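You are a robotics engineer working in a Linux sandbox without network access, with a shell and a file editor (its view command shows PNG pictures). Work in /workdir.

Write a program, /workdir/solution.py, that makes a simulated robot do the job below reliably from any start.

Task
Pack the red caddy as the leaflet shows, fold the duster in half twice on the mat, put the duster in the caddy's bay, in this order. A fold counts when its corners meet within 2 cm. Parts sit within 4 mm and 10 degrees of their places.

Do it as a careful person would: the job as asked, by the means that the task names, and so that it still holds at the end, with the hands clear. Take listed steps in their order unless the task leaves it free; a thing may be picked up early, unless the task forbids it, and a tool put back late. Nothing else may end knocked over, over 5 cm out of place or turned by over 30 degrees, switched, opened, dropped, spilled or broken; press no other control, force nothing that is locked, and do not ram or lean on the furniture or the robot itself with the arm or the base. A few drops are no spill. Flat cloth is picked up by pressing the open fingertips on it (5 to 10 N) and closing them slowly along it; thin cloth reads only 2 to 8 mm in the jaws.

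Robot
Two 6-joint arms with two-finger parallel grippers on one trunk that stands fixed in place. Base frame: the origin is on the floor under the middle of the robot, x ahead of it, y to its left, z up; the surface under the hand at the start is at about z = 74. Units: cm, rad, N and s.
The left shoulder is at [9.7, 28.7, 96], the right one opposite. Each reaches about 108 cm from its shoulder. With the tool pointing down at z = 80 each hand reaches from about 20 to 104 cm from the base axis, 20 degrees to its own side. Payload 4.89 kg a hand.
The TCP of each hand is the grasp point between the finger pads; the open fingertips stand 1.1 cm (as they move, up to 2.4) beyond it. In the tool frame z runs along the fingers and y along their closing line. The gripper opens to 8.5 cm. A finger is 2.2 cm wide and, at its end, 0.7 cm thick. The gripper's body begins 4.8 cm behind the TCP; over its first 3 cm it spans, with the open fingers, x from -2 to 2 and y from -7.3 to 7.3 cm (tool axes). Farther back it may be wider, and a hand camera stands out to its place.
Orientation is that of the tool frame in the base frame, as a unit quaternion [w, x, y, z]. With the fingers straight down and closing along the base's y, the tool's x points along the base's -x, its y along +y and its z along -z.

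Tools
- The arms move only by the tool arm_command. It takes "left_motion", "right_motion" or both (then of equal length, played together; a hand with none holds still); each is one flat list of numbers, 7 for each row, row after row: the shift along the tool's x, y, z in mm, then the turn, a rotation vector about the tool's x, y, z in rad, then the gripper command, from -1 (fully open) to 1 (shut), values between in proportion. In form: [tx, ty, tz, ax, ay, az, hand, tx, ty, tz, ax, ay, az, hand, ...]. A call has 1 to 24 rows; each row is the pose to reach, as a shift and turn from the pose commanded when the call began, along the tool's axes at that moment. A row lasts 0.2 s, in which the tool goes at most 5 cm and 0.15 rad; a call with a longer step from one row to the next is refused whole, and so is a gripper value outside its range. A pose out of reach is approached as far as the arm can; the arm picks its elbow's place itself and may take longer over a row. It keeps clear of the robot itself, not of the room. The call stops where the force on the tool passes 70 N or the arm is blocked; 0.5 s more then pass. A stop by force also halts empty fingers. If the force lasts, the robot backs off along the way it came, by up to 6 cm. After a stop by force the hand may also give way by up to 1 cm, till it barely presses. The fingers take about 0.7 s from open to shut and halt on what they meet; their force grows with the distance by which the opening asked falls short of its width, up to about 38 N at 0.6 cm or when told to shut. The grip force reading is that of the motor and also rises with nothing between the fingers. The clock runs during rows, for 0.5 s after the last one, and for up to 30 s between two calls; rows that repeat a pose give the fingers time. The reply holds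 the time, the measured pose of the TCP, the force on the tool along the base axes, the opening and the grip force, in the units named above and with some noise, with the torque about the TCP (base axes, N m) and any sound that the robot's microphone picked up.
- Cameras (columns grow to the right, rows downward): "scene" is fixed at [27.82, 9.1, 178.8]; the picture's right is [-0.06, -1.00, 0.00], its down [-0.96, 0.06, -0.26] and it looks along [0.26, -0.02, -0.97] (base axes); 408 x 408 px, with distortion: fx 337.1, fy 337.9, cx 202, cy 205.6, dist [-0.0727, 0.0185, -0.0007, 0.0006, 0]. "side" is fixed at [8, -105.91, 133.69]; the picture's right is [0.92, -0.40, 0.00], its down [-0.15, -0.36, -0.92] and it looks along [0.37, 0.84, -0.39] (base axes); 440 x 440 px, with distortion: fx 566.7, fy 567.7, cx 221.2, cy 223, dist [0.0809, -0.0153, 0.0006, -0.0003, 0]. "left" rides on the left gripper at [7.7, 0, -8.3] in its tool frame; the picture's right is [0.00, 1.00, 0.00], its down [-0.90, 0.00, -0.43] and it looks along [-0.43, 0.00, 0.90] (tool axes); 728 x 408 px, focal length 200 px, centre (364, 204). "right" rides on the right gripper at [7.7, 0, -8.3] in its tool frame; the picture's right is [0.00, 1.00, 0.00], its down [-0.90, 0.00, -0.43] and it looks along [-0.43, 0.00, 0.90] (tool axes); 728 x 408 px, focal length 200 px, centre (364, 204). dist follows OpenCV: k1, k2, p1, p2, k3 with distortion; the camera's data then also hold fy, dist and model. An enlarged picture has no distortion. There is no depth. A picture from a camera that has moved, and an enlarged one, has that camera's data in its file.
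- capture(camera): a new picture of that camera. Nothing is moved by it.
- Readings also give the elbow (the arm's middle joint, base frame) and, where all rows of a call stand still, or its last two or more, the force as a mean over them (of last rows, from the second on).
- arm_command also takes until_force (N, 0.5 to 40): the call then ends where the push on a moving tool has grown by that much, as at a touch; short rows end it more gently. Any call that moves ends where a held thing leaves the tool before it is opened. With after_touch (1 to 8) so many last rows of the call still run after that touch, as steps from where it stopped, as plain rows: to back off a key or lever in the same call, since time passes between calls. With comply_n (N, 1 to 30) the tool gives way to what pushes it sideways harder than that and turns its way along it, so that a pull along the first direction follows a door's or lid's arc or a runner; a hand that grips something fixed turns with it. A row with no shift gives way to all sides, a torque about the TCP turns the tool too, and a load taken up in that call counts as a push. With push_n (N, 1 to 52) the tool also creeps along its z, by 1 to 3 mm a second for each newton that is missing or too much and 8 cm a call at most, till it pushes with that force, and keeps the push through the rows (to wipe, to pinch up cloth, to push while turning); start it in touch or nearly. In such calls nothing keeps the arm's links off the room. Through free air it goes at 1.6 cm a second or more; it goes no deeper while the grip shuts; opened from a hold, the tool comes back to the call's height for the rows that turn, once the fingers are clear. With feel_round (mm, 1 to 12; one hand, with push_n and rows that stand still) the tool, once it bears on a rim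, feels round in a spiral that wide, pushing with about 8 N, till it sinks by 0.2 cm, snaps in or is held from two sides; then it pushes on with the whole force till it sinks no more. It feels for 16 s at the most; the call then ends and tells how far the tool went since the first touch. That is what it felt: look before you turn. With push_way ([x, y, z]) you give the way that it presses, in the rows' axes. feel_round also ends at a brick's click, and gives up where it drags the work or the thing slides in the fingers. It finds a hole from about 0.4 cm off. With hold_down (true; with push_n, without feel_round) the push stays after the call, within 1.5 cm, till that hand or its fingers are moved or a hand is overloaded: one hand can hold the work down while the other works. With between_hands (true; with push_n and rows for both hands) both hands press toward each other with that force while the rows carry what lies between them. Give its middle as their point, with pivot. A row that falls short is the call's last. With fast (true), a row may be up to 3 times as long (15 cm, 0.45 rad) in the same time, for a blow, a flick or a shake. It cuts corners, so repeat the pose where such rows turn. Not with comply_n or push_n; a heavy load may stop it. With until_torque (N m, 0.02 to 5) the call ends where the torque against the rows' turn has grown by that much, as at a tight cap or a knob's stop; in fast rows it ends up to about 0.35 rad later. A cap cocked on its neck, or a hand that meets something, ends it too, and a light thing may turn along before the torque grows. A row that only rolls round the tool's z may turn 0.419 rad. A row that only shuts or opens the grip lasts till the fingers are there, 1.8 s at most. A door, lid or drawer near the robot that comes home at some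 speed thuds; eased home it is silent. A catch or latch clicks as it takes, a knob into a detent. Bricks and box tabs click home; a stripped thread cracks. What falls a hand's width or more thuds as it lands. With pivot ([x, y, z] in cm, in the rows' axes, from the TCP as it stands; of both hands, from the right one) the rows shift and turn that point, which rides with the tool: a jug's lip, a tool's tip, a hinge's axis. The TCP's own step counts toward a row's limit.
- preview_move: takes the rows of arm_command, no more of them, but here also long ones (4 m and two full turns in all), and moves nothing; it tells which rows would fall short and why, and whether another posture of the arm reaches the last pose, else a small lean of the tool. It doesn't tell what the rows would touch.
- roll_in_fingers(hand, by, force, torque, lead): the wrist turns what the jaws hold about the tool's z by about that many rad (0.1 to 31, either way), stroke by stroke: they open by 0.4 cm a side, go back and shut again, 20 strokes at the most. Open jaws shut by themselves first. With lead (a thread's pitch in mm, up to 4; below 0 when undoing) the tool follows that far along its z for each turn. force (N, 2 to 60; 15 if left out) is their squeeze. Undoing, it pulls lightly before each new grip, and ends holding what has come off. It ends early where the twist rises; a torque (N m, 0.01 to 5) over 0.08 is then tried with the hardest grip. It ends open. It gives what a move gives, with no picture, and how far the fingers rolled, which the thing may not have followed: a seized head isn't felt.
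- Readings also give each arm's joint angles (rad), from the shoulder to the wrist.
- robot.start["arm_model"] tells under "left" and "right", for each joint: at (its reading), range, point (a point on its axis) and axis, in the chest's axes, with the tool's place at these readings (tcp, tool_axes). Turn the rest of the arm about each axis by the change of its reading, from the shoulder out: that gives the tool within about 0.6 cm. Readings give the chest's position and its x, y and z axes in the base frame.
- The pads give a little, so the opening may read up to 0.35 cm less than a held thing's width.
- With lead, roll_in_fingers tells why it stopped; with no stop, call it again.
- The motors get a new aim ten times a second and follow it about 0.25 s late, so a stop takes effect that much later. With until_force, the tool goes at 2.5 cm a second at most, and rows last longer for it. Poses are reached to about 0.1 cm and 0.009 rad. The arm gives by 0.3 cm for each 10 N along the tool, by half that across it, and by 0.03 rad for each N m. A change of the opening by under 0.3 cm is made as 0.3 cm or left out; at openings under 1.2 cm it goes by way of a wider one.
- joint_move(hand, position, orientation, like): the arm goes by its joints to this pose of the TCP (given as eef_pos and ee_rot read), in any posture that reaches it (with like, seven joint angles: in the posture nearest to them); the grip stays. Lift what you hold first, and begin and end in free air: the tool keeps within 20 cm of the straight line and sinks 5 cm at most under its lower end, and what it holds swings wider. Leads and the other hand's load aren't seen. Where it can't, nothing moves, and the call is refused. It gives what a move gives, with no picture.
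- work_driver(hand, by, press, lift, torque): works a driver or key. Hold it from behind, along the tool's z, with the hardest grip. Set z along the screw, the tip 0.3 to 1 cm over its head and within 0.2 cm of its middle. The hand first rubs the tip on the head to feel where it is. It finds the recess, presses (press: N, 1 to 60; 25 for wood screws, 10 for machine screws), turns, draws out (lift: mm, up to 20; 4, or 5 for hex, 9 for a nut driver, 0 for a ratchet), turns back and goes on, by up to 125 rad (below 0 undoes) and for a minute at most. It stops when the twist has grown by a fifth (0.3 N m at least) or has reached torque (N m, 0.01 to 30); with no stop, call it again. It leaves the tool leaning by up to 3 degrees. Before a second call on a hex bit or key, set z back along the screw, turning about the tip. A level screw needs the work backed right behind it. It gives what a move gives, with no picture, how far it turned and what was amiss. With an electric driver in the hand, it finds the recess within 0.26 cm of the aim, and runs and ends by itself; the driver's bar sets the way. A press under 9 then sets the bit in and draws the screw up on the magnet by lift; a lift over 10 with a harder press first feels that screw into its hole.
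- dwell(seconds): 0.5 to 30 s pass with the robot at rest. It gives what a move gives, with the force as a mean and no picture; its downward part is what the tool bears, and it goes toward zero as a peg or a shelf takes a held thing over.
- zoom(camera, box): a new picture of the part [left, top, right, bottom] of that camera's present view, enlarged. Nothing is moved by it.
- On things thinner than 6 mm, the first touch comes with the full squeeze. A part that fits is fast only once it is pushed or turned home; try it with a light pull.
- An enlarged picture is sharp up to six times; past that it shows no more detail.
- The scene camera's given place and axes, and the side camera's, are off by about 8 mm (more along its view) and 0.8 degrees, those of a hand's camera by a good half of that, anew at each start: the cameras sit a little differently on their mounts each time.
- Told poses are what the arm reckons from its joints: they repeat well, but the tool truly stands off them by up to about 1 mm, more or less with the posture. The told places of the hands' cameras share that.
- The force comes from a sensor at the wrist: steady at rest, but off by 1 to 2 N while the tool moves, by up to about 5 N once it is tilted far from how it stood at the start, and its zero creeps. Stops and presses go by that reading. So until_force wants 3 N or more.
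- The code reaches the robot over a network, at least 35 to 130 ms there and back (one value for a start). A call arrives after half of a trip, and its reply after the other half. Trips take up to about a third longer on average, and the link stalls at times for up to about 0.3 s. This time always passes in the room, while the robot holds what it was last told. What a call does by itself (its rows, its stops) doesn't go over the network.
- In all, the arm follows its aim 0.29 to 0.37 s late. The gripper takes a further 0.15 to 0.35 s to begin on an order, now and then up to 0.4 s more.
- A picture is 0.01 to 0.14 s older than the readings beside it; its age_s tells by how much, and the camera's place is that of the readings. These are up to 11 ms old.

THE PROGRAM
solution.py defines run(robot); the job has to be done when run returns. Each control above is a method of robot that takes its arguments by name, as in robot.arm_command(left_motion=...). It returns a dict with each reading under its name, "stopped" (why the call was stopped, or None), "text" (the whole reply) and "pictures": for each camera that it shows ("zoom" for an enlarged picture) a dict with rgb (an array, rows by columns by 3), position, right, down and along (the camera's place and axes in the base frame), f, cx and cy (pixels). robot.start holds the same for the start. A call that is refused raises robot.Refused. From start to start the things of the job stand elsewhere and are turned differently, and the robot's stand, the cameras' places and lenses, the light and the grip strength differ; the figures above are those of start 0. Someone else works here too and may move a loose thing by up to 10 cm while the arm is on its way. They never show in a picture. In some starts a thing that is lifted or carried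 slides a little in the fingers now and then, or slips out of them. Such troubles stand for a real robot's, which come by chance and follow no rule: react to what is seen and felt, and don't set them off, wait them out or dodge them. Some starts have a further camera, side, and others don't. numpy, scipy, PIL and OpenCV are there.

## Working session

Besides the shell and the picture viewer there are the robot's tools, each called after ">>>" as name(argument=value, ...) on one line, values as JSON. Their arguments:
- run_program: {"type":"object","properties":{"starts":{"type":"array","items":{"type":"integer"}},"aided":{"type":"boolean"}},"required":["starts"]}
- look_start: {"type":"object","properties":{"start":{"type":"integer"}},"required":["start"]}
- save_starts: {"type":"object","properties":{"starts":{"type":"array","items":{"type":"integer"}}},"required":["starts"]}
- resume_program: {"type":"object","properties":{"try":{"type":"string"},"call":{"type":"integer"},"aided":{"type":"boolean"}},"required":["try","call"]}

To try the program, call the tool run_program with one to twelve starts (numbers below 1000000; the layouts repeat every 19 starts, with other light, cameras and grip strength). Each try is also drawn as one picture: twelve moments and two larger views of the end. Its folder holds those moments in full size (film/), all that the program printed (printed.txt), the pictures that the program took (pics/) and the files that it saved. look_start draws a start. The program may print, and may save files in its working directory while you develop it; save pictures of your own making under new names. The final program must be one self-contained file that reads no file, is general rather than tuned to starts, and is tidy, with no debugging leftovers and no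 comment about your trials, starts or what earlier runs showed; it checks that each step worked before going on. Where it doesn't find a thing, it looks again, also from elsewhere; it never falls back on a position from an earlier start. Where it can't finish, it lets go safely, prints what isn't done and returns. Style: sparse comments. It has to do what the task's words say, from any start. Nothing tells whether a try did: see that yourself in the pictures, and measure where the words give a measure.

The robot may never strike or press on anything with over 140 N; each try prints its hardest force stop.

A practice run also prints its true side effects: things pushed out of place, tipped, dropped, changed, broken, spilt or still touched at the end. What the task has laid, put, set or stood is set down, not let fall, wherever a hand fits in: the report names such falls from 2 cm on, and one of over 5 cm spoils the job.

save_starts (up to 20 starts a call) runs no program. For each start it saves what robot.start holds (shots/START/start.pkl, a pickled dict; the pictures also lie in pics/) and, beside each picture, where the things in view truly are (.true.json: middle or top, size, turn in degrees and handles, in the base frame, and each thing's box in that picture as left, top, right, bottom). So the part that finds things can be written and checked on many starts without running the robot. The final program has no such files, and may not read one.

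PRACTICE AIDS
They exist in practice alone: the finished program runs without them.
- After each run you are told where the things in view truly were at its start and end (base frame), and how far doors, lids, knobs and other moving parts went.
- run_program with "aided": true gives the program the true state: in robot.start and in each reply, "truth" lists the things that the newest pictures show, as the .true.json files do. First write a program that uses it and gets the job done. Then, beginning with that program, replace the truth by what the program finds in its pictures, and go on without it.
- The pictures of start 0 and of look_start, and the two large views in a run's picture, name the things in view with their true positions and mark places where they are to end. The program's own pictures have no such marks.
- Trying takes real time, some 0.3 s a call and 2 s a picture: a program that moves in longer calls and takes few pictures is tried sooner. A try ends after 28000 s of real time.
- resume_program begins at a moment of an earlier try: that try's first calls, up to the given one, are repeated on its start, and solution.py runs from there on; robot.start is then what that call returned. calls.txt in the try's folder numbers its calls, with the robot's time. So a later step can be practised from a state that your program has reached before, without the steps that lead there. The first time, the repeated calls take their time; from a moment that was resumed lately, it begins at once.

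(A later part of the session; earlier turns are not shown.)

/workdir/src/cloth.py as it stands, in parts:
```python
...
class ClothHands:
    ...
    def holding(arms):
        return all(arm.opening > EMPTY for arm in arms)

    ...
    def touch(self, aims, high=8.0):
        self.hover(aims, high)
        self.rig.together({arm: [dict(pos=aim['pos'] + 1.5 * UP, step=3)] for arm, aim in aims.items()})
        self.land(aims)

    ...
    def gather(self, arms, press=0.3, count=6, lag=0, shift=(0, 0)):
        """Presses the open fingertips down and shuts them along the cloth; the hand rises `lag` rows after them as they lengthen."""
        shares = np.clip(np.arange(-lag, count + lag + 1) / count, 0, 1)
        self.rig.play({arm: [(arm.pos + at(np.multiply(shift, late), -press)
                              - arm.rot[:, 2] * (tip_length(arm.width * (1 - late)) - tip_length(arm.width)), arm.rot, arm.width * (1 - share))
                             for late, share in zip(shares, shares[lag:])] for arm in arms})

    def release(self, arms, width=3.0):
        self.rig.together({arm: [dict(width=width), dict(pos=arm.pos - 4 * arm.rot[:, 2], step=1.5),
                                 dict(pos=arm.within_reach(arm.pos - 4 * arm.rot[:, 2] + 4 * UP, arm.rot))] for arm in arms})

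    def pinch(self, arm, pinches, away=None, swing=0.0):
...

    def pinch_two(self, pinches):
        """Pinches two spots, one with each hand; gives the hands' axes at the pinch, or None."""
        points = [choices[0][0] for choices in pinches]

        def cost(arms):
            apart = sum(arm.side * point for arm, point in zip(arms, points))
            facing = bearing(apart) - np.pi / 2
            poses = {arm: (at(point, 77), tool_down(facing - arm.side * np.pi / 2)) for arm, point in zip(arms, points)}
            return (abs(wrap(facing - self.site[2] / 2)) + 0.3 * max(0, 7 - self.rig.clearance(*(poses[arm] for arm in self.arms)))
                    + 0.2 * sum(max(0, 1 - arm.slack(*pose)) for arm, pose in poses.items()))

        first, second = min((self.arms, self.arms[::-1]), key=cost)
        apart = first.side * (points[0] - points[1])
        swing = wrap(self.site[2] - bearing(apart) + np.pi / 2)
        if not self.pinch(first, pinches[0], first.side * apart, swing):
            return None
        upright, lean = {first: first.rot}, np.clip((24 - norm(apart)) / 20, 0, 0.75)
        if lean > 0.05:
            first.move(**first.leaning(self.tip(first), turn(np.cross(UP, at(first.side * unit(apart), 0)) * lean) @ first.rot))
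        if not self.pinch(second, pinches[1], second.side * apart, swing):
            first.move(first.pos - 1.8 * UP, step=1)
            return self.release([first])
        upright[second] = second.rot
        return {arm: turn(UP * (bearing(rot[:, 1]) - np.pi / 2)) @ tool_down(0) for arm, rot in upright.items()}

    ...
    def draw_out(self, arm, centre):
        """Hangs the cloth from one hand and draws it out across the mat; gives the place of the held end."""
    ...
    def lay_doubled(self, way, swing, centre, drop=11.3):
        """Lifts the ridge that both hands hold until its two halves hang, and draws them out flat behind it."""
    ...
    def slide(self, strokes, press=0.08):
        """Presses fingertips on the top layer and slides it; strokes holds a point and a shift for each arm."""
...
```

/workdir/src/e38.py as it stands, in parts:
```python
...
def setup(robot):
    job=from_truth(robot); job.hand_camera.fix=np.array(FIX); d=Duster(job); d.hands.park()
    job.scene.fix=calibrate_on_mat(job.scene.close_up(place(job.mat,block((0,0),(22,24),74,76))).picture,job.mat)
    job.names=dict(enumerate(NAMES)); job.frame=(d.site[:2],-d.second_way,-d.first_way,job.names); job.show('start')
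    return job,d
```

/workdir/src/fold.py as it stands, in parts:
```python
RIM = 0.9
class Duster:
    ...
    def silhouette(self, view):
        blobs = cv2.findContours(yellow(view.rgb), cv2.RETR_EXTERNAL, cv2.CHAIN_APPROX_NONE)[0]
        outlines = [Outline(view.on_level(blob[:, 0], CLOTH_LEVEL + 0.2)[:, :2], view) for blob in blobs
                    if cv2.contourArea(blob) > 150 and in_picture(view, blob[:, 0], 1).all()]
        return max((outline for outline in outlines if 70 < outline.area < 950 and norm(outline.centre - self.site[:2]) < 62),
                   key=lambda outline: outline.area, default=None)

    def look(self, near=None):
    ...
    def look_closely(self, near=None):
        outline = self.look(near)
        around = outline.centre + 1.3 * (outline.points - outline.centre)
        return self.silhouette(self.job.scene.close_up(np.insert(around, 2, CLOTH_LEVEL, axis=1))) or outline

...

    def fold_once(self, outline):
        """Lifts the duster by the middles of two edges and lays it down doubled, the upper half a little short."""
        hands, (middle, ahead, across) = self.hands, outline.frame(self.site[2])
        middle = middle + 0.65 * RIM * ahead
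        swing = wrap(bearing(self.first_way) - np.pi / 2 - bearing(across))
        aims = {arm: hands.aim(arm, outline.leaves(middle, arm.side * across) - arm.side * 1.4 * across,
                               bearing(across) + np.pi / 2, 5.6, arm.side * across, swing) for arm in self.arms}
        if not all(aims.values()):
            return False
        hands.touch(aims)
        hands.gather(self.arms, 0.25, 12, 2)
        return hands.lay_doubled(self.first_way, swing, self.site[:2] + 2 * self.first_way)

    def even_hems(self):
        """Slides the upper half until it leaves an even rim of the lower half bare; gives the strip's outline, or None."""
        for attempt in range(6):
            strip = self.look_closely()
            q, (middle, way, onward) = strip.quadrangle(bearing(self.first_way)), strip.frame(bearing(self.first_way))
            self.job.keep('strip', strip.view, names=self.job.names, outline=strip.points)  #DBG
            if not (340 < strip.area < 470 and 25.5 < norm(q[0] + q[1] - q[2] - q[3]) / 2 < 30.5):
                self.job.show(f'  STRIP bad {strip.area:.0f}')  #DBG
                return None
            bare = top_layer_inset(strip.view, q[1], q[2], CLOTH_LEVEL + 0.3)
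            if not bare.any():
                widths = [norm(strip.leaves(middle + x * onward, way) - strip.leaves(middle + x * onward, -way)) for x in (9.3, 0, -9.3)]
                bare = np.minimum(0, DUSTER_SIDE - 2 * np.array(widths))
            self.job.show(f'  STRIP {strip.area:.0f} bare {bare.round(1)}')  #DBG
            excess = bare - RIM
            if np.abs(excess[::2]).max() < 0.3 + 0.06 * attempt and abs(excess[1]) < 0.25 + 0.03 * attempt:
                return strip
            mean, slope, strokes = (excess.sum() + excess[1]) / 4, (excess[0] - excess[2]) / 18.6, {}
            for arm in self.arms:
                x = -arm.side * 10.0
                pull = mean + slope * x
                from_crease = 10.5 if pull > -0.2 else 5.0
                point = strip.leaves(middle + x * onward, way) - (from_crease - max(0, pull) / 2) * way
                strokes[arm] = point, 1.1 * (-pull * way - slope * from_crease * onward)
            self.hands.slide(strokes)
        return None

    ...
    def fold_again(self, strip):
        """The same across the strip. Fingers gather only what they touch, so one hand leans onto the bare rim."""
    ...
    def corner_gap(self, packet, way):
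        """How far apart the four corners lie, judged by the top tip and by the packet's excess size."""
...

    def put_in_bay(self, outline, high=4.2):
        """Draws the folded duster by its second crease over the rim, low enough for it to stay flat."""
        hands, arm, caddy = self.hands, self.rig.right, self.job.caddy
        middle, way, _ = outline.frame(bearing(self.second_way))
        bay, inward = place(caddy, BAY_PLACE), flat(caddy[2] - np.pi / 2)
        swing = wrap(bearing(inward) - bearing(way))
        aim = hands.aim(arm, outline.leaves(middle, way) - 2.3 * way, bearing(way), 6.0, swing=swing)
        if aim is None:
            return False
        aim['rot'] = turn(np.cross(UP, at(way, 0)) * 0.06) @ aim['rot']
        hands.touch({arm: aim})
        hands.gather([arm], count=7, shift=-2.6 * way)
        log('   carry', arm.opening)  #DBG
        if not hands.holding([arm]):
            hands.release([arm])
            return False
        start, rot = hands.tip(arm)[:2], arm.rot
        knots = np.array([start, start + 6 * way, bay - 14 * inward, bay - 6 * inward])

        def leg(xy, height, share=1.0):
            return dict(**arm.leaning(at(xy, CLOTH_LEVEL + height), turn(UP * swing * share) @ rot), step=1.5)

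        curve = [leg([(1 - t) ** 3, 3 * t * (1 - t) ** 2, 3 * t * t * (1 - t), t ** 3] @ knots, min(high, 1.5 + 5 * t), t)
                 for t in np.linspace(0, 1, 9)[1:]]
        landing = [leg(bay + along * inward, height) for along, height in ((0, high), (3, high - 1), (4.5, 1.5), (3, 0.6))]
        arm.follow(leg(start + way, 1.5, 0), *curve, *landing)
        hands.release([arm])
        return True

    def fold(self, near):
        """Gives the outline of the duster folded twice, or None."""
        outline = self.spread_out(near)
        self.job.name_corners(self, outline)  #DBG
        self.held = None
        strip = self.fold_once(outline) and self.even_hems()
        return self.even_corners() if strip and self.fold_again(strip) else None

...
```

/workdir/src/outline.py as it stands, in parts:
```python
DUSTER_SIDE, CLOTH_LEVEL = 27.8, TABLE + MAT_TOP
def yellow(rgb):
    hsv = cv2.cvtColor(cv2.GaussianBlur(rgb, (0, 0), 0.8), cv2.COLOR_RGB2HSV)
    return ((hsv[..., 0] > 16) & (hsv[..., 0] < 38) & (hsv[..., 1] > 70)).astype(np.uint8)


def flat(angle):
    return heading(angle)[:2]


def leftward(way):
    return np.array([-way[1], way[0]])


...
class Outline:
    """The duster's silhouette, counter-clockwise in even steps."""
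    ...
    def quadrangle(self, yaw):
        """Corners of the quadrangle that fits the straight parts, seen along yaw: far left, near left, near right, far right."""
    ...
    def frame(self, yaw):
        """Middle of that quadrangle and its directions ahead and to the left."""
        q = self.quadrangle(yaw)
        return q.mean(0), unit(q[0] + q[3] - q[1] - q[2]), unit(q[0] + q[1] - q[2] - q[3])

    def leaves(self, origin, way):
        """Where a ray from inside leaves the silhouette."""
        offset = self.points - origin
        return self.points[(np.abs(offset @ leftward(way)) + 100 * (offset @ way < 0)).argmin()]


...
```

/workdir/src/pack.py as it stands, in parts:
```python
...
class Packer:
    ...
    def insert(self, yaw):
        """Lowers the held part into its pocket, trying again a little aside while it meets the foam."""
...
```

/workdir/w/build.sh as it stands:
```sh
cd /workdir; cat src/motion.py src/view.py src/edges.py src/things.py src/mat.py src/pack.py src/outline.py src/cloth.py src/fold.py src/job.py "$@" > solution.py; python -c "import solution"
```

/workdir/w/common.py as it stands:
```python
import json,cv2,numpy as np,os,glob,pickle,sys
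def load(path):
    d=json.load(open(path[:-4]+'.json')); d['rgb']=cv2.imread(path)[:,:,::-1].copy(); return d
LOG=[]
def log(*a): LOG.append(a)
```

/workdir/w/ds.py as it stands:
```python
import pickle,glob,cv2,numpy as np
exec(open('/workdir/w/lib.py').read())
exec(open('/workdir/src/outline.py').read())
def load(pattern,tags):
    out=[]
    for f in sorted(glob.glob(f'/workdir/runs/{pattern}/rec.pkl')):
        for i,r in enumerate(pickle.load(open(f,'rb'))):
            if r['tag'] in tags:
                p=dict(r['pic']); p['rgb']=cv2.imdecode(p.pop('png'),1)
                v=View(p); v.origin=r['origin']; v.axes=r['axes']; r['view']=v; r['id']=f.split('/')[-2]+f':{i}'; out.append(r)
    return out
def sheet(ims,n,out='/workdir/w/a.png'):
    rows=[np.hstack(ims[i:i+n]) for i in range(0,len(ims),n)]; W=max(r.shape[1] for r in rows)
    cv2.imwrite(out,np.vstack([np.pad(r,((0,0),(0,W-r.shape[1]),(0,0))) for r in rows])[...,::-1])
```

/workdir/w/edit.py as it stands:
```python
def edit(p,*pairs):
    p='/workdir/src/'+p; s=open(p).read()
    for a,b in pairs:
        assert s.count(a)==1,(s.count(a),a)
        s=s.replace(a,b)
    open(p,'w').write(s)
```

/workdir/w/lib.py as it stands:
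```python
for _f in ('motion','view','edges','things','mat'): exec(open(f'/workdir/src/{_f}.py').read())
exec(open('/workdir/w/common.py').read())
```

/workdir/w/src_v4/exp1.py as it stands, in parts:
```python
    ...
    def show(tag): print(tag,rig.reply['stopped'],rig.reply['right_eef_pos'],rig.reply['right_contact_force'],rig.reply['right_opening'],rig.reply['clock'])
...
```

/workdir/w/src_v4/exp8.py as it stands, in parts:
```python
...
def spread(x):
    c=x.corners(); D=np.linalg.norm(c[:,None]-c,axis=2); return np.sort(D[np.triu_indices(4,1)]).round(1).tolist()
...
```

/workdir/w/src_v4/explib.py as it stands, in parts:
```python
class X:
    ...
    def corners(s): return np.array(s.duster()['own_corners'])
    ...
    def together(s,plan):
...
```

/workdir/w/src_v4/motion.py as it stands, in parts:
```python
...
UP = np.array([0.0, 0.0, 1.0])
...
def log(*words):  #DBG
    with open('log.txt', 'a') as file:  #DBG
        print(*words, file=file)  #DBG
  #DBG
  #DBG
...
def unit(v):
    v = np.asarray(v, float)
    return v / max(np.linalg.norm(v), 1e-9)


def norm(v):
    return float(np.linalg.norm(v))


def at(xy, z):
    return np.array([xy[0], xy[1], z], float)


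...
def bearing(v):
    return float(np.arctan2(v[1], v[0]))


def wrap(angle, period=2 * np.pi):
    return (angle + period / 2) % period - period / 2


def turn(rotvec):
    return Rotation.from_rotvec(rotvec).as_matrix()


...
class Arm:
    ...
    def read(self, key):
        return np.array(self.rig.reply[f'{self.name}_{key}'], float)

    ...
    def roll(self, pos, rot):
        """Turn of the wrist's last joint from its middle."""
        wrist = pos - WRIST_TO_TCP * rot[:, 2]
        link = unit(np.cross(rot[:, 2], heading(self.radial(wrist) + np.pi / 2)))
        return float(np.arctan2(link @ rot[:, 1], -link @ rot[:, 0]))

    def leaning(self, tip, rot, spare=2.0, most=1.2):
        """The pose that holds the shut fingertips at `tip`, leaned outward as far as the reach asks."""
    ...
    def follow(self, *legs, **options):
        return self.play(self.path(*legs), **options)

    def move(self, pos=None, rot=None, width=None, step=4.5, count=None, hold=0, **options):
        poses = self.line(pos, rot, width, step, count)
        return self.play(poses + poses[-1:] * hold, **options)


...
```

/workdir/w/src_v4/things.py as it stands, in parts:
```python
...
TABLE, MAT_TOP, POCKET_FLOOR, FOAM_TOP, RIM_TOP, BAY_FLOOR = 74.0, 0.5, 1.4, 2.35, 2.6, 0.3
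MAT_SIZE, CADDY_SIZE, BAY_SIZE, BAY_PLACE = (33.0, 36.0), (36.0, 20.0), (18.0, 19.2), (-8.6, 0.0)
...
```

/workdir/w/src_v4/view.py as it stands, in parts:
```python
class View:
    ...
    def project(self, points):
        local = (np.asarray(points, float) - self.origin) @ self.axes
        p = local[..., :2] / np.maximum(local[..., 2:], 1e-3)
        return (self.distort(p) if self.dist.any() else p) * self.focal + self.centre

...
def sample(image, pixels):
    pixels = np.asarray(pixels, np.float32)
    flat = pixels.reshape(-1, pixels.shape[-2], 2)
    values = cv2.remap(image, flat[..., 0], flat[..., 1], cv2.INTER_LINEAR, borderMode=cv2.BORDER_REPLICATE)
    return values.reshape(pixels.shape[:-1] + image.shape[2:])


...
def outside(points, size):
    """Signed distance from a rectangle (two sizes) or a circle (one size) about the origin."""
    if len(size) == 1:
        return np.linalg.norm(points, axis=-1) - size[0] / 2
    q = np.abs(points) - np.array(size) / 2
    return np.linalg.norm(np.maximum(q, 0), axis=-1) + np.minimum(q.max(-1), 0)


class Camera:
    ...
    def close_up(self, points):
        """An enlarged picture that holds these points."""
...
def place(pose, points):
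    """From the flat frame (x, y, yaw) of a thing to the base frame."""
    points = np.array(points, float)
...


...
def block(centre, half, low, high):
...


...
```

```bash
cd /workdir; python3 - <<'E'
import pickle,glob
s=pickle.load(open(sorted(glob.glob('shots/*/start.pkl'))[0],'rb')); print(s['arm_model']['right']['range'])
E
cat w/edit.py; python3 - <<'E'
exec(open('/workdir/w/edit.py').read())
edit('fold.py',('''    def put_in_bay(self, outline, high=4.2):''','''    def reopen(self, packet):
        """Opens the second fold by the ends of the first crease, and lays the strip down afresh."""
        hands, (left, right) = self.hands, self.arms
        _, way, onward = packet.frame(bearing(self.first_way))

        def crease_end(outline):
            tip = outline.points[(outline.points @ (way - onward)).argmax()]
            return outline.leaves(outline.leaves(tip + 3 * onward - 2.2 * way, -onward) + 1.4 * onward, way)

        lower = crease_end(packet)
        hands.slide({right: (lower + 1.2 * onward - 1.8 * way, -5 * onward)})
        outline = self.look()
        self.job.keep('open', outline.view)  #DBG
        upper = crease_end(outline)
        self.job.show(f'  reopen slid {(lower - upper) @ onward:.1f} {(upper - lower) @ way:.1f}')  #DBG
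        if (lower - upper) @ onward < 2.5 or not hands.pinch_crease(right, upper, way, onward, -2.2):
            return False
        rot, start, end = right.rot, hands.tip(right)[:2], lower + 22 * onward
        right.follow(*(dict(**right.leaning(at(start + (end - start) * t, CLOTH_LEVEL + height), turn(-UP * np.pi * t) @ rot), step=2.5)
                       for t, height in ((0.1, 5), (0.3, 11), (0.6, 13), (0.8, 12), (1, 9))))
        outline = self.silhouette(self.job.scene.close_up(block(self.site, (24, 24), TABLE, TABLE)))
        self.job.keep('open', outline.view)  #DBG
        self.job.show(f'  flipped {right.opening} {outline and (crease_end(outline) - lower).round(1)}')  #DBG
        if not (outline and norm(crease_end(outline) - lower) < 5 and hands.pinch_crease(left, crease_end(outline), way, -onward)):
            hands.draw_out(right, hands.tip(right))
            return False
        hands.stretch(hands.tip(left)[:2] / 2 + hands.tip(right)[:2] / 2, -onward)
        return hands.lay_doubled(self.first_way, wrap(bearing(self.first_way) - bearing(way)), self.site[:2] + 2 * self.first_way)

    def put_in_bay(self, outline, high=4.2):'''))
edit('cloth.py',('''    def pinch_two(self, pinches):''','''    def pinch_crease(self, arm, point, out, away, swing=0.0):
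        """Sweeps a crease up between the fingers from outside."""
        aim = self.aim(arm, point - 1.4 * out, bearing(out), 4.4, away, swing)
        if aim is None:
            return False
        self.touch({arm: aim}, 6)
        self.gather([arm], 0.25, 6, 1, -1.2 * out)
        arm.move(arm.pos + 2 * UP, step=1)
        log('   crease', arm.name, arm.opening, round(arm.roll(arm.pos, arm.rot), 2))  #DBG
        return self.holding([arm])

    def stretch(self, middle, across):
        def go(gap, step, **options):
            self.rig.together({arm: [dict(**arm.leaning(at(middle + arm.side * across * gap / 2, CLOTH_LEVEL + 16), arm.rot), step=step)]
                               for arm in self.arms}, **options)

        go(22, 2)
        go(28, 0.4, until_force=3)
        go(norm(self.tip(self.arms[0]) - self.tip(self.arms[1])) - 0.7, 1)
        log('   stretched', norm(self.tip(self.arms[0]) - self.tip(self.arms[1])))  #DBG

    def pinch_two(self, pinches):'''))
E
cat >> src/e38.py <<'E'
def rename(job,d):
    c=job.corners(); on=d.second_way; order=np.argsort(c[:,:2]@on); names={}
    old=job.names; return
E
cat > w/q.py <<'E'
FIX=[0.001, 0.002, -0.005, -0.482, -0.051, -0.437]; NAMES=['Ta', 'Tb', 'Bb', 'Ba']
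def run(robot):
    job,d=setup(robot); way,on=d.first_way,d.second_way
    d.fold_again(d.look_closely()); o=d.look_closely(); d.corner_gap(o,way)
    if d.reopen(o):
        strip=d.even_hems()
        if strip and d.fold_again(strip): d.corner_gap(d.look_closely(),way)
E
sh w/build.sh src/dbg.py src/e38.py w/q.py
```

```text
[[-2.96706, 2.96706], [-1.65806, 1.95477], [0.0, 0.0], [0.03491, 2.86234], [-1.15192, 4.76475], [-2.96706, 2.96706], [-3.05433, 3.05433]]
def edit(p,*pairs):
    p='/workdir/src/'+p; s=open(p).read()
    for a,b in pairs:
        assert s.count(a)==1,(s.count(a),a)
        s=s.replace(a,b)
    open(p,'w').write(s)
```

>>> resume_program(try="117_start84", call=278, aided=true)

```text
start 84: the program ran to its end; ended at 716 s after 102 calls; force stops 0; side effects: none; picture: runs/119_start84/film.png
truly, at the start (base frame, cm): breakdown caddy middle [59.8, -34.3, 75.3], turned -90.0 degrees; chain lube can middle [71.0, -13.5, 79.4], turned -90.0 degrees; brake fluid bottle middle [71.0, 8.5, 78.4], turned -90.0 degrees; bulb carton middle [71.0, -2.5, 77.3], turned -90.0 degrees; patch tin middle [60.5, -2.5, 75.7], turned -90.0 degrees; fuse carton middle [50.5, -13.5, 75.6], turned -90.0 degrees; tape roll middle [60.5, 8.5, 75.4], turned -90.0 degrees; spark plug carton middle [60.5, -13.5, 75.6], turned -90.0 degrees; box spanner middle [50.5, 2.5, 75.5], turned -90.0 degrees; duster middle [71.0, 31.8, 76.0], its own corners [[62.8, 33.5, 76.2], [68.0, 30.8, 74.1], [69.3, 24.9, 74.7], [73.7, 40.9, 73.9]], 24% lying open; mat top [60.5, -2.5, 74.5], turned -90.0 degrees; caddy's bay top [51.2, -34.3, 74.3], turned -90.0 degrees; rubber mat middle [60.5, -2.5, 74.2], turned -90.0 degrees; leaflet middle [90.9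, -7.8, 87.3], turned -89.0 degrees
truly, at the end (base frame, cm): breakdown caddy middle [59.8, -34.3, 75.3], turned -90.0 degrees; chain lube can middle [74.4, -28.2, 80.3], turned -90.0 degrees; brake fluid bottle middle [74.3, -34.4, 79.3], turned -90.0 degrees; bulb carton middle [74.3, -40.5, 78.2], turned -90.0 degrees; patch tin middle [68.4, -28.3, 76.6], turned -90.0 degrees; fuse carton middle [68.4, -34.5, 76.5], turned -90.0 degrees; tape roll middle [68.5, -40.6, 76.3], turned -90.0 degrees; spark plug carton middle [62.8, -29.7, 76.5], turned -90.0 degrees; box spanner middle [62.8, -39.1, 76.4], turned -90.0 degrees; duster middle [56.8, -1.7, 74.9], its own corners [[72.2, 2.2, 74.8], [49.7, -14.0, 74.6], [48.9, -14.7, 74.6], [70.0, 1.9, 76.3]], 50% lying open; mat top [60.5, -2.5, 74.5], turned -90.0 degrees; caddy's bay top [51.2, -34.3, 74.3], turned -90.0 degrees; rubber mat middle [60.5, -2.5, 74.2], turned -90.0 degrees; leaflet middle [90.9, -7.8, 87.3], turned -89.0 degrees; friction plate middle [76.5, 6.7, 44.8], turned -90.0 degrees; parts board middle [84.0, -0.8, 44.0], turned -90.0 degrees
```

```bash
cd /workdir; d=$(ls -dt runs/* | head -1); echo $d; cut -c1-170 $d/log.txt; tail -5 $d/printed.txt; cat > w/all.py <<'E'
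import sys
exec(open('w/ds.py').read())
def tile(r,W=400,H=400,k=0.1):
    v=r['view']; m=r['mat'][:2]+[-2,0] if r['tag']!='bay' else place(r['caddy'],BAY_PLACE); f=flat(0.75*np.pi); on=leftward(f)
    X,Y=np.meshgrid((np.arange(W)-W/2)*k,(np.arange(H)-H/2)*k)
    P=m+X[...,None]*on+Y[...,None]*f; im=sample(v.rgb,v.project(np.insert(P,2,74.9,axis=-1)))
    g=im[...,:2].astype(np.float32).mean(2); y=yellow(im)>0; ref=np.median(g[y]) if y.any() else 1; e=np.clip((g/ref-1)*3+1,0.25,1.4)
    im=np.where(y[...,None],np.clip(e[...,None]*[180,180,120],0,255),im*0.6).astype(np.uint8).copy()
    if r['c'] is not None:
        for i,c in enumerate(r['c']):
            d=c[:2]-m; cv2.circle(im,(int(d@on/k+W/2),int(d@f/k+H/2)),2,[(255,0,255),(255,0,0),(0,255,255),(0,0,255)][i],-1)
    cv2.putText(im,f"{r['id'][4:]} {r['tag']}",(2,H-4),0,0.45,(255,255,0),1); return im
ims=[]
for d in sorted(glob.glob('runs/'+sys.argv[1])):
    R=load(d[5:],sys.argv[2].split(','))
    ims+=[tile(r) for i,r in enumerate(R) if not(r['tag']=='packet' and i and R[i-1]['tag']=='packet' and abs(R[i-1]['t']-r['t'])<1)]
a,b=(map(int,sys.argv[3].split(':')) if len(sys.argv)>3 else (0,16)); print(len(ims)); sheet(ims[a:b],4)
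E
python3 w/all.py "$(basename $d)" open,strip,packet
```

```text
runs/119_start84
start t527 Ba(-13.1,7.1,0.1) Bb(14.4,5.4,0.4) Ta(-12.9,6.8,0.5) Tb(13.9,4.9,1.0) [0.6, 0.9]
  gathered [0.41, 0.41] t548 Ba(-12.7,7.1,0.1) Bb(10.9,4.8,0.4) Ta(-12.9,6.8,0.5) Tb(10.7,4.0,0.5) [0.6, 0.8]
   ridge [0.41, 0.41]
   hang t554 Ba(13.7,4.4,3.9) Bb(14.1,4.7,3.5) Ta(11.7,4.2,3.7) Tb(14.6,3.5,4.1) 3.1
   laid [0.36, 0.36] t561 Ba(2.7,6.5,1.2) Bb(3.0,6.2,1.3) Ta(2.5,6.2,0.2) Tb(2.5,5.6,1.2) 1.2
   insets [1.  1.2 1.4] [0. 0. 0.] size 14.4 14.5
  PACKET 199 gap 1.5 excess 0.53 t568 Ba(2.8,6.4,1.2) Bb(3.0,6.2,1.3) Ta(2.5,6.2,0.2) Tb(2.5,5.6,1.2) 1.2
  reopen slid 2.7 0.1 t582 Ba(3.0,6.6,0.8) Bb(5.0,6.0,0.7) Ta(2.5,6.2,0.1) Tb(4.7,5.7,0.8) 2.6
   crease right 0.24 -0.32
  flipped 0.24 [0.  0.6] t601 Ba(-2.3,5.0,1.9) Bb(-14.1,-1.3,1.9) Ta(-2.5,5.4,0.3) Tb(-20.5,-6.5,-0.4) [1.7, 8.6]
   crease left 0.92 1.83
   stretched 24.935914567198083
   ridge [0.92, 0.24]
   hang t623 Ba(14.1,17.5,6.3) Bb(-11.7,15.4,2.7) Ta(12.5,16.6,4.0) Tb(-13.2,16.1,7.0) [3.0, 4.6]
   laid [0.92, 0.24] t630 Ba(14.8,4.0,1.4) Bb(-11.9,8.6,0.1) Ta(13.0,6.2,0.4) Tb(-14.3,3.3,0.3) [3.1, 5.9]
  STRIP 396 bare [-2.4 -0.7 -0. ] t636 Ba(14.8,4.2,1.4) Bb(-11.9,8.6,0.1) Ta(13.0,6.2,0.3) Tb(-14.4,3.2,0.3) [2.9, 6.0]
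  STRIP 385 bare [-0.6 -0.1 -0.4] t650 Ba(14.1,4.0,1.6) Bb(-12.9,6.8,0.1) Ta(13.0,6.2,0.4) Tb(-14.3,2.4,0.1) [2.8, 4.6]
  STRIP 381 bare [-0.4  0.3  1.9] t664 Ba(13.8,2.8,1.7) Bb(-13.2,5.4,0.1) Ta(13.0,6.2,0.4) Tb(-14.2,2.2,0.1) [3.4, 3.8]
  STRIP 374 bare [0.1 0.6 1. ] t678 Ba(12.2,4.3,1.8) Bb(-14.6,3.6,0.1) Ta(12.9,6.3,0.3) Tb(-14.4,1.8,0.1) [1.8, 2.6]
  STRIP 376 bare [0.1 0.9 0.8] t692 Ba(11.7,4.6,1.8) Bb(-15.1,2.8,0.1) Ta(12.9,6.2,0.3) Tb(-14.4,1.7,0.1) [1.2, 2.5]
  STRIP 378 bare [0.3 0.9 0.7] t705 Ba(11.3,4.8,1.8) Bb(-15.4,2.0,0.1) Ta(12.9,6.2,0.3) Tb(-14.4,1.7,0.1) [1.0, 2.6]
9
```

View /workdir/w/a.png

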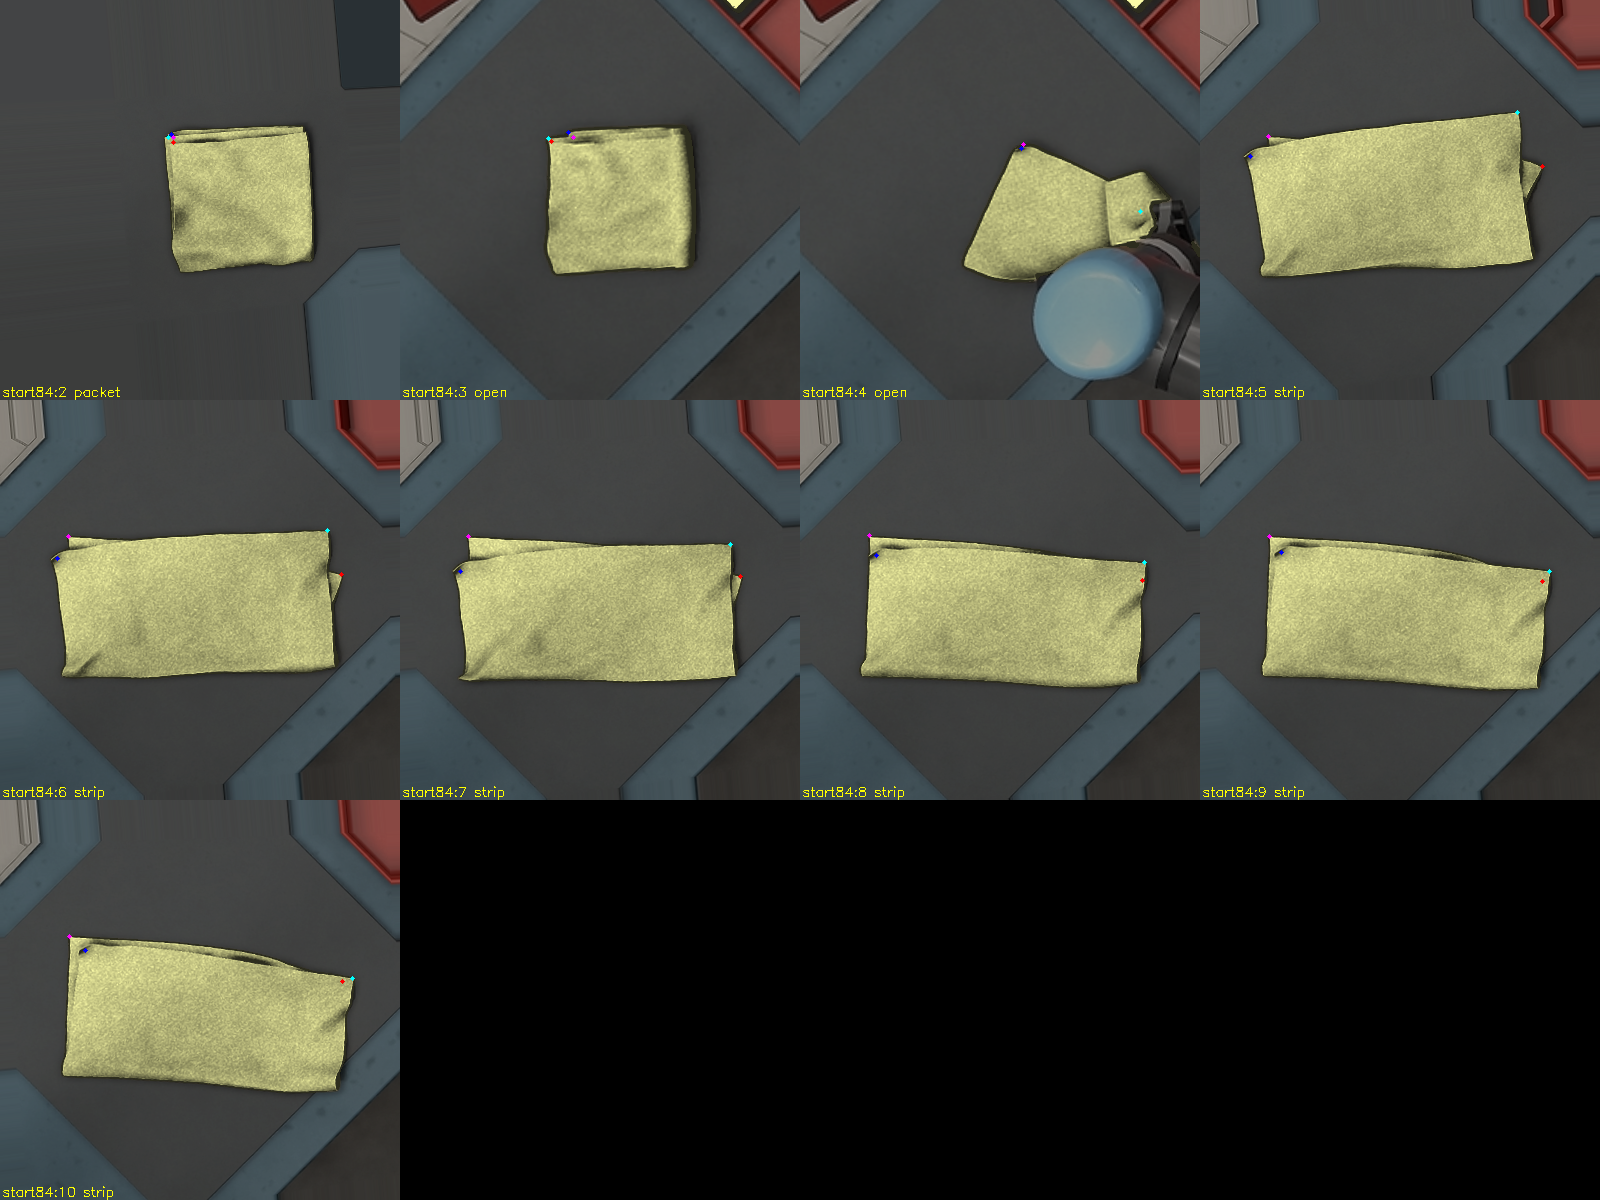

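```bash
cd /workdir; cat w/lib.py | head; cat > w/cmp.py <<'E'
exec(open('w/ds.py').read())
f=flat(0.75*np.pi); on=leftward(f)
for run in sorted(glob.glob('runs/117_*'))+['runs/119_start84']:
    R=load(run[5:],['strip','hem','packet','open'])
    for i,r in enumerate(R):
        if r['tag']=='hem':
            s=R[i-1] if i else None
            if not s or s['tag']!='strip': print(run,'mat',r['mat'].round(2)); continue
            o=Outline(s['outline']); m,w,n=o.frame(bearing(f)); c=s['c']; ix={v:k for k,v in s['names'].items()}
            hem,crease=(o.leaves(m-0.3*n,k*w) for k in(-1,1))
            v=r['view']; steps=np.arange(-3,3,0.05); pts=hem+np.linspace(-3,3,9)[:,None,None]*leftward(w)+steps[:,None]*w
            seen=sample(yellow(v.rgb),v.project(np.insert(pts,2,CLOTH_LEVEL,axis=-1))); d=np.percentile(steps[seen.argmax(1)],70)
            tips=[o.points[(o.points@(-w+k*n)).argmax()] for k in(1,-1)]
            print(run[5:],'mat',r['mat'].round(2),'hemshift %.2f'%d,'width %.1f'%norm(hem-crease),'mid err x %.2f'%((m-(c[ix['Ba'],:2]+c[ix['Bb'],:2])/2)@n),'T %.2f'%((m-(c[ix['Ta'],:2]+c[ix['Tb'],:2])/2)@n),
              'tip err',[np.array([(t-c[ix[k],:2])@n,(t-c[ix[k],:2])@w]).round(1).tolist() for t,k in zip(tips,('Ba','Bb'))],'yaw %.1f'%np.degrees(bearing(w)),'camtilt',np.round(v.axes[2] if v.axes.shape==(3,3) else 0,2),'cam',v.origin.round(1))
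E
python3 w/cmp.py
```

```text
for _f in ('motion','view','edges','things','mat'): exec(open(f'/workdir/src/{_f}.py').read())
exec(open('/workdir/w/common.py').read())
117_start76 mat [55.48  7.57  0.  ] hemshift -0.00 width 12.5 mid err x -0.20 T -0.06 tip err [[-0.2, 0.0], [-0.2, 0.1]] yaw 135.4 camtilt [ 0.01  0.75 -0.67] cam [66.5 -2.8 84.5]
117_start76 mat [55.48  7.57  0.  ] hemshift 0.18 width 12.6 mid err x -0.83 T -0.18 tip err [[-0.1, 0.3], [-1.7, 0.1]] yaw 134.7 camtilt [ 0.01  0.74 -0.67] cam [66.  -3.1 84.6]
117_start77 mat [ 5.401e+01 -7.790e+00  1.000e-02] hemshift 0.20 width 13.9 mid err x -0.11 T -0.21 tip err [[-0.1, -0.0], [0.0, 0.2]] yaw 136.5 camtilt [ 0.01  0.75 -0.66] cam [ 66.  -18.4  84.6]
117_start80 mat [ 72.93 -15.7    0.79] hemshift 0.90 width 13.8 mid err x 0.15 T -0.37 tip err [[0.7, 0.3], [-0.2, -0.1]] yaw 133.7 camtilt [-0.    0.75 -0.67] cam [ 80.6 -26.   84.4]
117_start84 mat [60.59 -2.31  0.  ] hemshift 0.18 width 14.0 mid err x -0.47 T -0.62 tip err [[-0.2, 0.2], [-0.2, 0.1]] yaw 135.7 camtilt [-0.01  0.75 -0.66] cam [ 72.5 -13.   84.6]
117_start84 mat [60.59 -2.31  0.  ] hemshift 0.25 width 14.1 mid err x -0.25 T -0.62 tip err [[-0.1, 0.2], [-0.2, 0.1]] yaw 134.5 camtilt [-0.    0.75 -0.66] cam [ 71.4 -13.2  84.6]
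117_start86 mat [65.56  2.46 -0.  ] hemshift 0.90 width 14.0 mid err x -0.02 T -0.15 tip err [[-0.0, 0.1], [-0.3, -0.0]] yaw 136.4 camtilt [-0.    0.75 -0.66] cam [75.9 -8.5 84.4]
runs/119_start84 mat [60.5 -2.5  0. ]
```

```bash
cd /workdir; cat > w/hm.py <<'E'
exec(open('w/ds.py').read())
ims=[]
for run in ('117_start80','117_start86','117_start84','117_start77','119_start84'):
    R=load(run,['hem','ends'])
    for r in R[:2]:
        im=r['view'].rgb; im=cv2.resize(im,(400,400)) if r['tag']=='hem' else cv2.resize(im[:,100:628],(400,400)); im=im.copy()
        if r['tag']=='hem':
            m=cv2.resize(yellow(r['view'].rgb),(400,400)); cv2.drawContours(im,cv2.findContours(m,cv2.RETR_LIST,cv2.CHAIN_APPROX_NONE)[0],-1,(255,0,0),1)
        cv2.putText(im,r['id'],(2,395),0,0.5,(255,255,255),1); ims.append(im)
sheet(ims,4)
E
python3 w/hm.py
```

```text
(no output)
```

View /workdir/w/a.png

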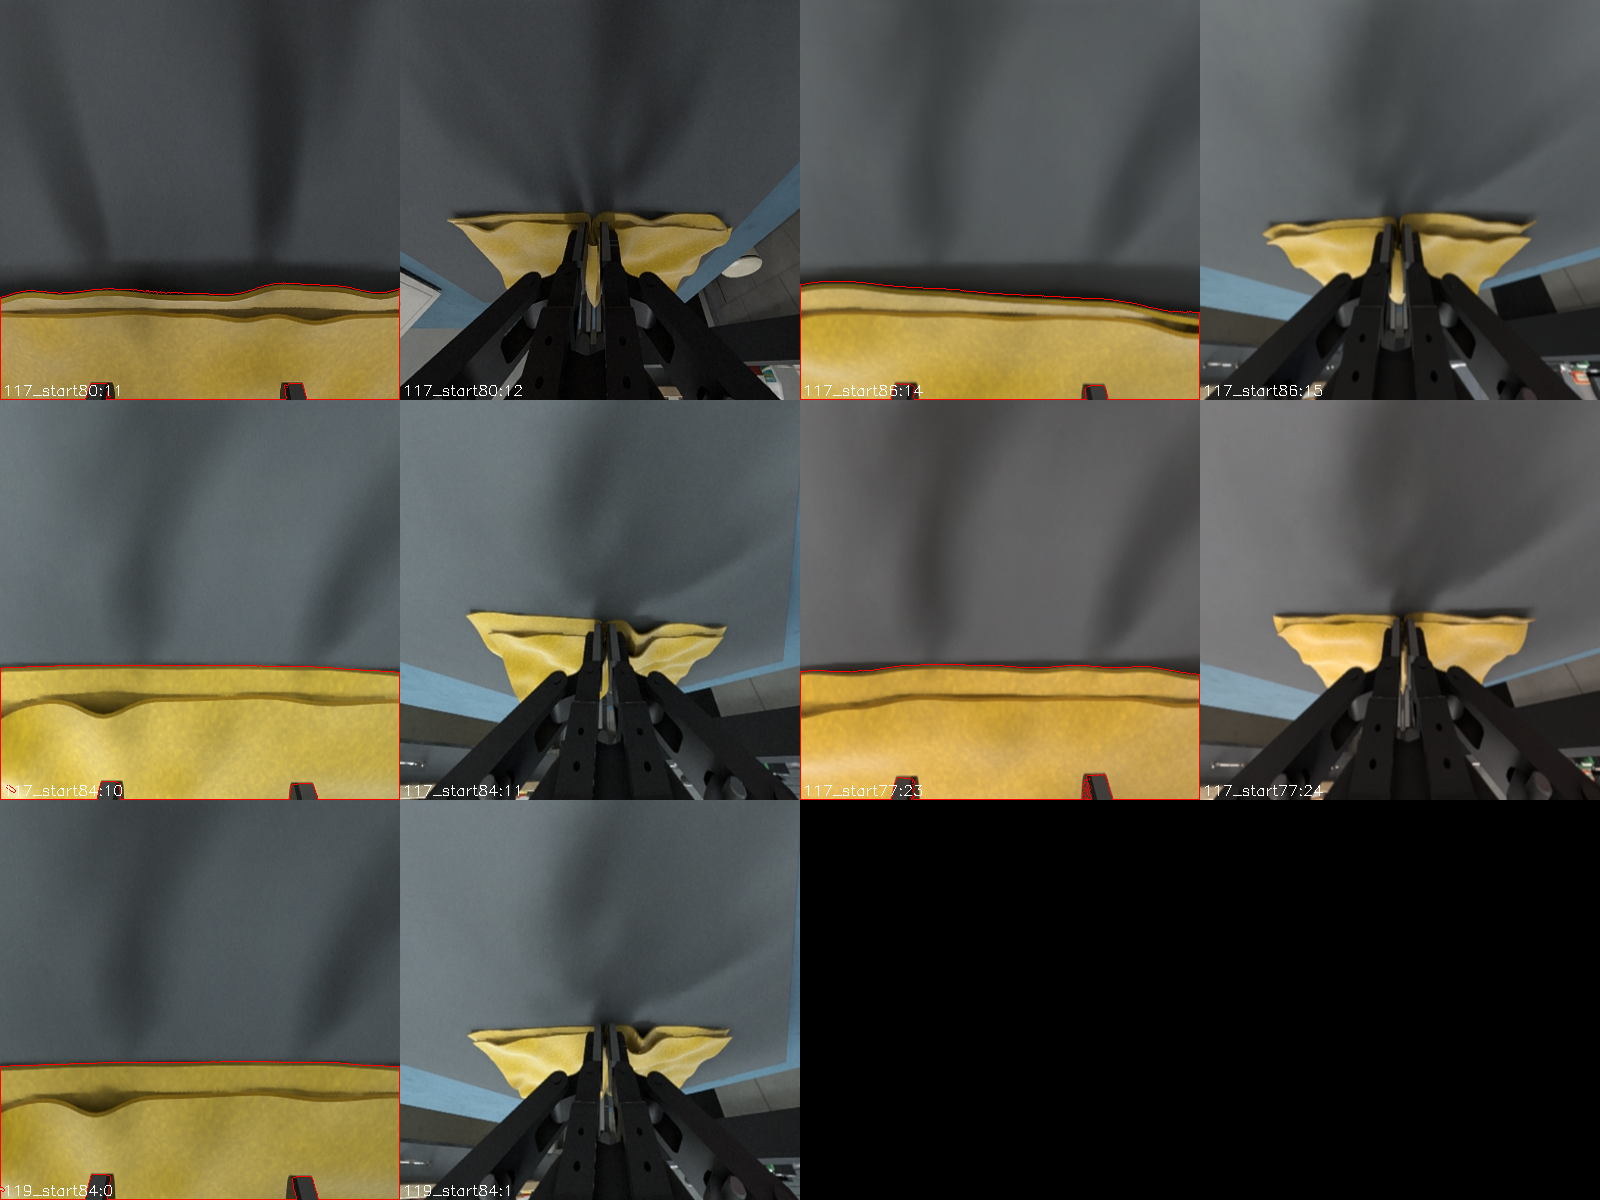

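```bash
cd /workdir; python3 - <<'E'
import re
exec(open('/workdir/w/edit.py').read())
s=open('/workdir/src/fold.py').read()
a=s.index('    def reopen(self, packet):'); b=s.index('    def put_in_bay(')
s=s[:a]+'''    def reopen(self, packet):
        """Rolls the second fold out by the end of the first crease, and lays the strip down afresh."""
        hands, arm = self.hands, self.rig.left
        _, way, onward = packet.frame(bearing(self.first_way))
        corner, out = packet.quadrangle(bearing(way))[3], flat(self.site[2] / 2 + 1.2)
        swing = wrap(bearing(out) - bearing(-onward))
        if not hands.pinch(arm, [(corner + inset * onward - 2.2 * way, bearing(onward), 4.6) for inset in (3.2, 4.2)], way, swing):
            return False
        start, rot = hands.tip(arm)[:2], arm.rot
        arm.follow(*(dict(**arm.leaning(at(start + run * out, CLOTH_LEVEL + height), turn(UP * swing * min(1, run / 12)) @ rot), step=step)
                     for run, height, step in ((5, 5, 1.5), (14, 9, 2), (24, 7, 2), (30, 2.5, 2), (31, 0.5, 1))))
        hands.release([arm])
        strip = self.look(start + 18 * out)
        self.job.keep('open', strip.view)  #DBG
        q = strip.quadrangle(bearing(leftward(out)))
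        self.job.show(f'  rolled {strip.area:.0f} {norm(q[0] - q[3]):.1f}')  #DBG
        if not (300 < strip.area < 460 and 25 < norm(q[0] - q[3]) < 30.5):
            return False
        across = unit(q[3] - q[0])
        return self.lift_along(strip, (q[0] + q[3]) / 2 - 1.5 * leftward(across), across, 4.4, leftward(across))

'''+s[b:]
a=s.index('    def fold_once(self, outline):'); b=s.index('    def even_hems(')
s=s[:a]+'''    def fold_once(self, outline):
        """Folds the flat duster, the upper half a little short."""
        middle, ahead, across = outline.frame(self.site[2])
        return self.lift_along(outline, middle + 0.65 * RIM * ahead, across, 5.6, ahead)

    def lift_along(self, outline, middle, across, width, ahead):
        """Gathers a ridge at both ends of this line and lays the duster down doubled along it."""
        hands, swing = self.hands, wrap(bearing(self.first_way) - np.pi / 2 - bearing(across))
        aims = {arm: hands.aim(arm, outline.leaves(middle, arm.side * across) - arm.side * 1.4 * across,
                               bearing(across) + np.pi / 2, width, arm.side * across, swing) for arm in self.arms}
        if not all(aims.values()):
            return False
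        hands.touch(aims)
        hands.gather(self.arms, 0.25, 12, 2)
        return hands.lay_doubled(self.first_way, swing, self.site[:2] + 2 * self.first_way)

'''+s[b:]
open('/workdir/src/fold.py','w').write(s)
s=open('/workdir/src/cloth.py').read()
a=s.index('    def pinch_crease('); b=s.index('    def pinch_two(')
open('/workdir/src/cloth.py','w').write(s[:a]+s[b:])
E
cat >> src/e38.py <<'E'
def diffs(job,d,tag):
    c=job.corners(); ix={v:k for k,v in job.names.items()}; e=lambda a,b:np.array([(c[ix[a]]-c[ix[b]])[:2]@-d.second_way,(c[ix[a]]-c[ix[b]])[:2]@-d.first_way]).round(1)
    log(tag,'Ta-Ba',e('Ta','Ba'),'Tb-Bb',e('Tb','Bb'),'Bb-Ba',e('Bb','Ba'),'z',(c[[ix[k] for k in('Ta','Ba','Bb','Tb')],2]-74.5).round(1),job.spread()[-1],d.arms[1].opening)
def carry(job,d,o,kind,run=4):
    h=d.hands; R=d.arms[1]; m,way,on=o.frame(bearing(d.first_way)); bend=o.leaves(m,on); go=on
    if kind=='along':
        aim=h.aim(R,bend-1.2*on,bearing(way),4.4,on); h.touch({R:aim},5); h.gather([R],0.25,8,2,-2.2*way)
    if kind=='corner':
        go=unit(on+way); tip=o.points[(o.points@go).argmax()]; aim=h.aim(R,tip-2.0*go,bearing(go)+np.pi/2,5.0,go); h.touch({R:aim},5); h.gather([R],0.25,8,2)
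    if kind=='small':
        aim=h.aim(R,bend-1.4*on,bearing(on),4.4); aim['rot']=turn(np.cross(UP,at(on,0))*0.06)@aim['rot']; h.touch({R:aim},5); h.gather([R],0.2,8,2,-2.6*on)
    diffs(job,d,'  '+kind+' gathered'); t=h.tip(R)[:2]; rot=R.rot
    R.follow(*(dict(**R.leaning(at(t+s*go,CLOTH_LEVEL+z),rot),step=1.5) for s,z in((0.5,1.5),(run*0.6,4.2),(run+1.5,1.5),(run,0.6))))
    diffs(job,d,'  dragged'); h.release([R]); diffs(job,d,'  released')
E
cat > w/q.py <<'E'
FIX=[0.001, 0.002, -0.005, -0.482, -0.051, -0.437]; NAMES=['Ta', 'Tb', 'Bb', 'Ba']
def run(robot):
    job,d=setup(robot); way,on=d.first_way,d.second_way
    d.fold_again(d.look_closely()); o=d.look_closely(); diffs(job,d,'packet')
    for kind in ('along','corner','small'):
        carry(job,d,o,kind,2.5); o=d.look_closely(); d.corner_gap(o,way)
    if d.reopen(o):
        o=d.look_closely(); job.keep('strip',o.view); job.show('relaid')
E
sh w/build.sh src/dbg.py src/e38.py w/q.py
```

```text
(no output)
```

>>> resume_program(try="117_start84", call=278, aided=true)

```text
start 84: the program ran to its end; ended at 648 s after 62 calls; force stops 0; side effects: none; picture: runs/120_start84/film.png
truly, at the start (base frame, cm): breakdown caddy middle [59.8, -34.3, 75.3], turned -90.0 degrees; chain lube can middle [71.0, -13.5, 79.4], turned -90.0 degrees; brake fluid bottle middle [71.0, 8.5, 78.4], turned -90.0 degrees; bulb carton middle [71.0, -2.5, 77.3], turned -90.0 degrees; patch tin middle [60.5, -2.5, 75.7], turned -90.0 degrees; fuse carton middle [50.5, -13.5, 75.6], turned -90.0 degrees; tape roll middle [60.5, 8.5, 75.4], turned -90.0 degrees; spark plug carton middle [60.5, -13.5, 75.6], turned -90.0 degrees; box spanner middle [50.5, 2.5, 75.5], turned -90.0 degrees;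 duster middle [71.0, 31.8, 76.0], its own corners [[62.8, 33.5, 76.2], [68.0, 30.8, 74.1], [69.3, 24.9, 74.7], [73.7, 40.9, 73.9]], 24% lying open; mat top [60.5, -2.5, 74.5], turned -90.0 degrees; caddy's bay top [51.2, -34.3, 74.3], turned -90.0 degrees; rubber mat middle [60.5, -2.5, 74.2], turned -90.0 degrees; leaflet middle [90.9, -7.8, 87.3], turned -89.0 degrees
truly, at the end (base frame, cm): breakdown caddy middle [59.8, -34.3, 75.3], turned -90.0 degrees; chain lube can middle [74.4, -28.2, 80.3], turned -90.0 degrees; brake fluid bottle middle [74.3, -34.4, 79.3], turned -90.0 degrees; bulb carton middle [74.3, -40.5, 78.2], turned -90.0 degrees; patch tin middle [68.4, -28.3, 76.6], turned -90.0 degrees; fuse carton middle [68.4, -34.5, 76.5], turned -90.0 degrees; tape roll middle [68.5, -40.6, 76.3], turned -90.0 degrees; spark plug carton middle [62.8, -29.7, 76.5], turned -90.0 degrees; box spanner middle [62.8, -39.1, 76.4], turned -90.0 degrees; duster middle [61.5, 19.8, 75.2], its own corners [[69.7, 17.7, 74.4], [68.9, 21.4, 75.9], [69.5, 25.1, 75.3], [66.5, 24.0, 74.9]], 25% lying open; mat top [60.5, -2.5, 74.5], turned -90.0 degrees; caddy's bay top [51.2, -34.3, 74.3], turned -90.0 degrees
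```

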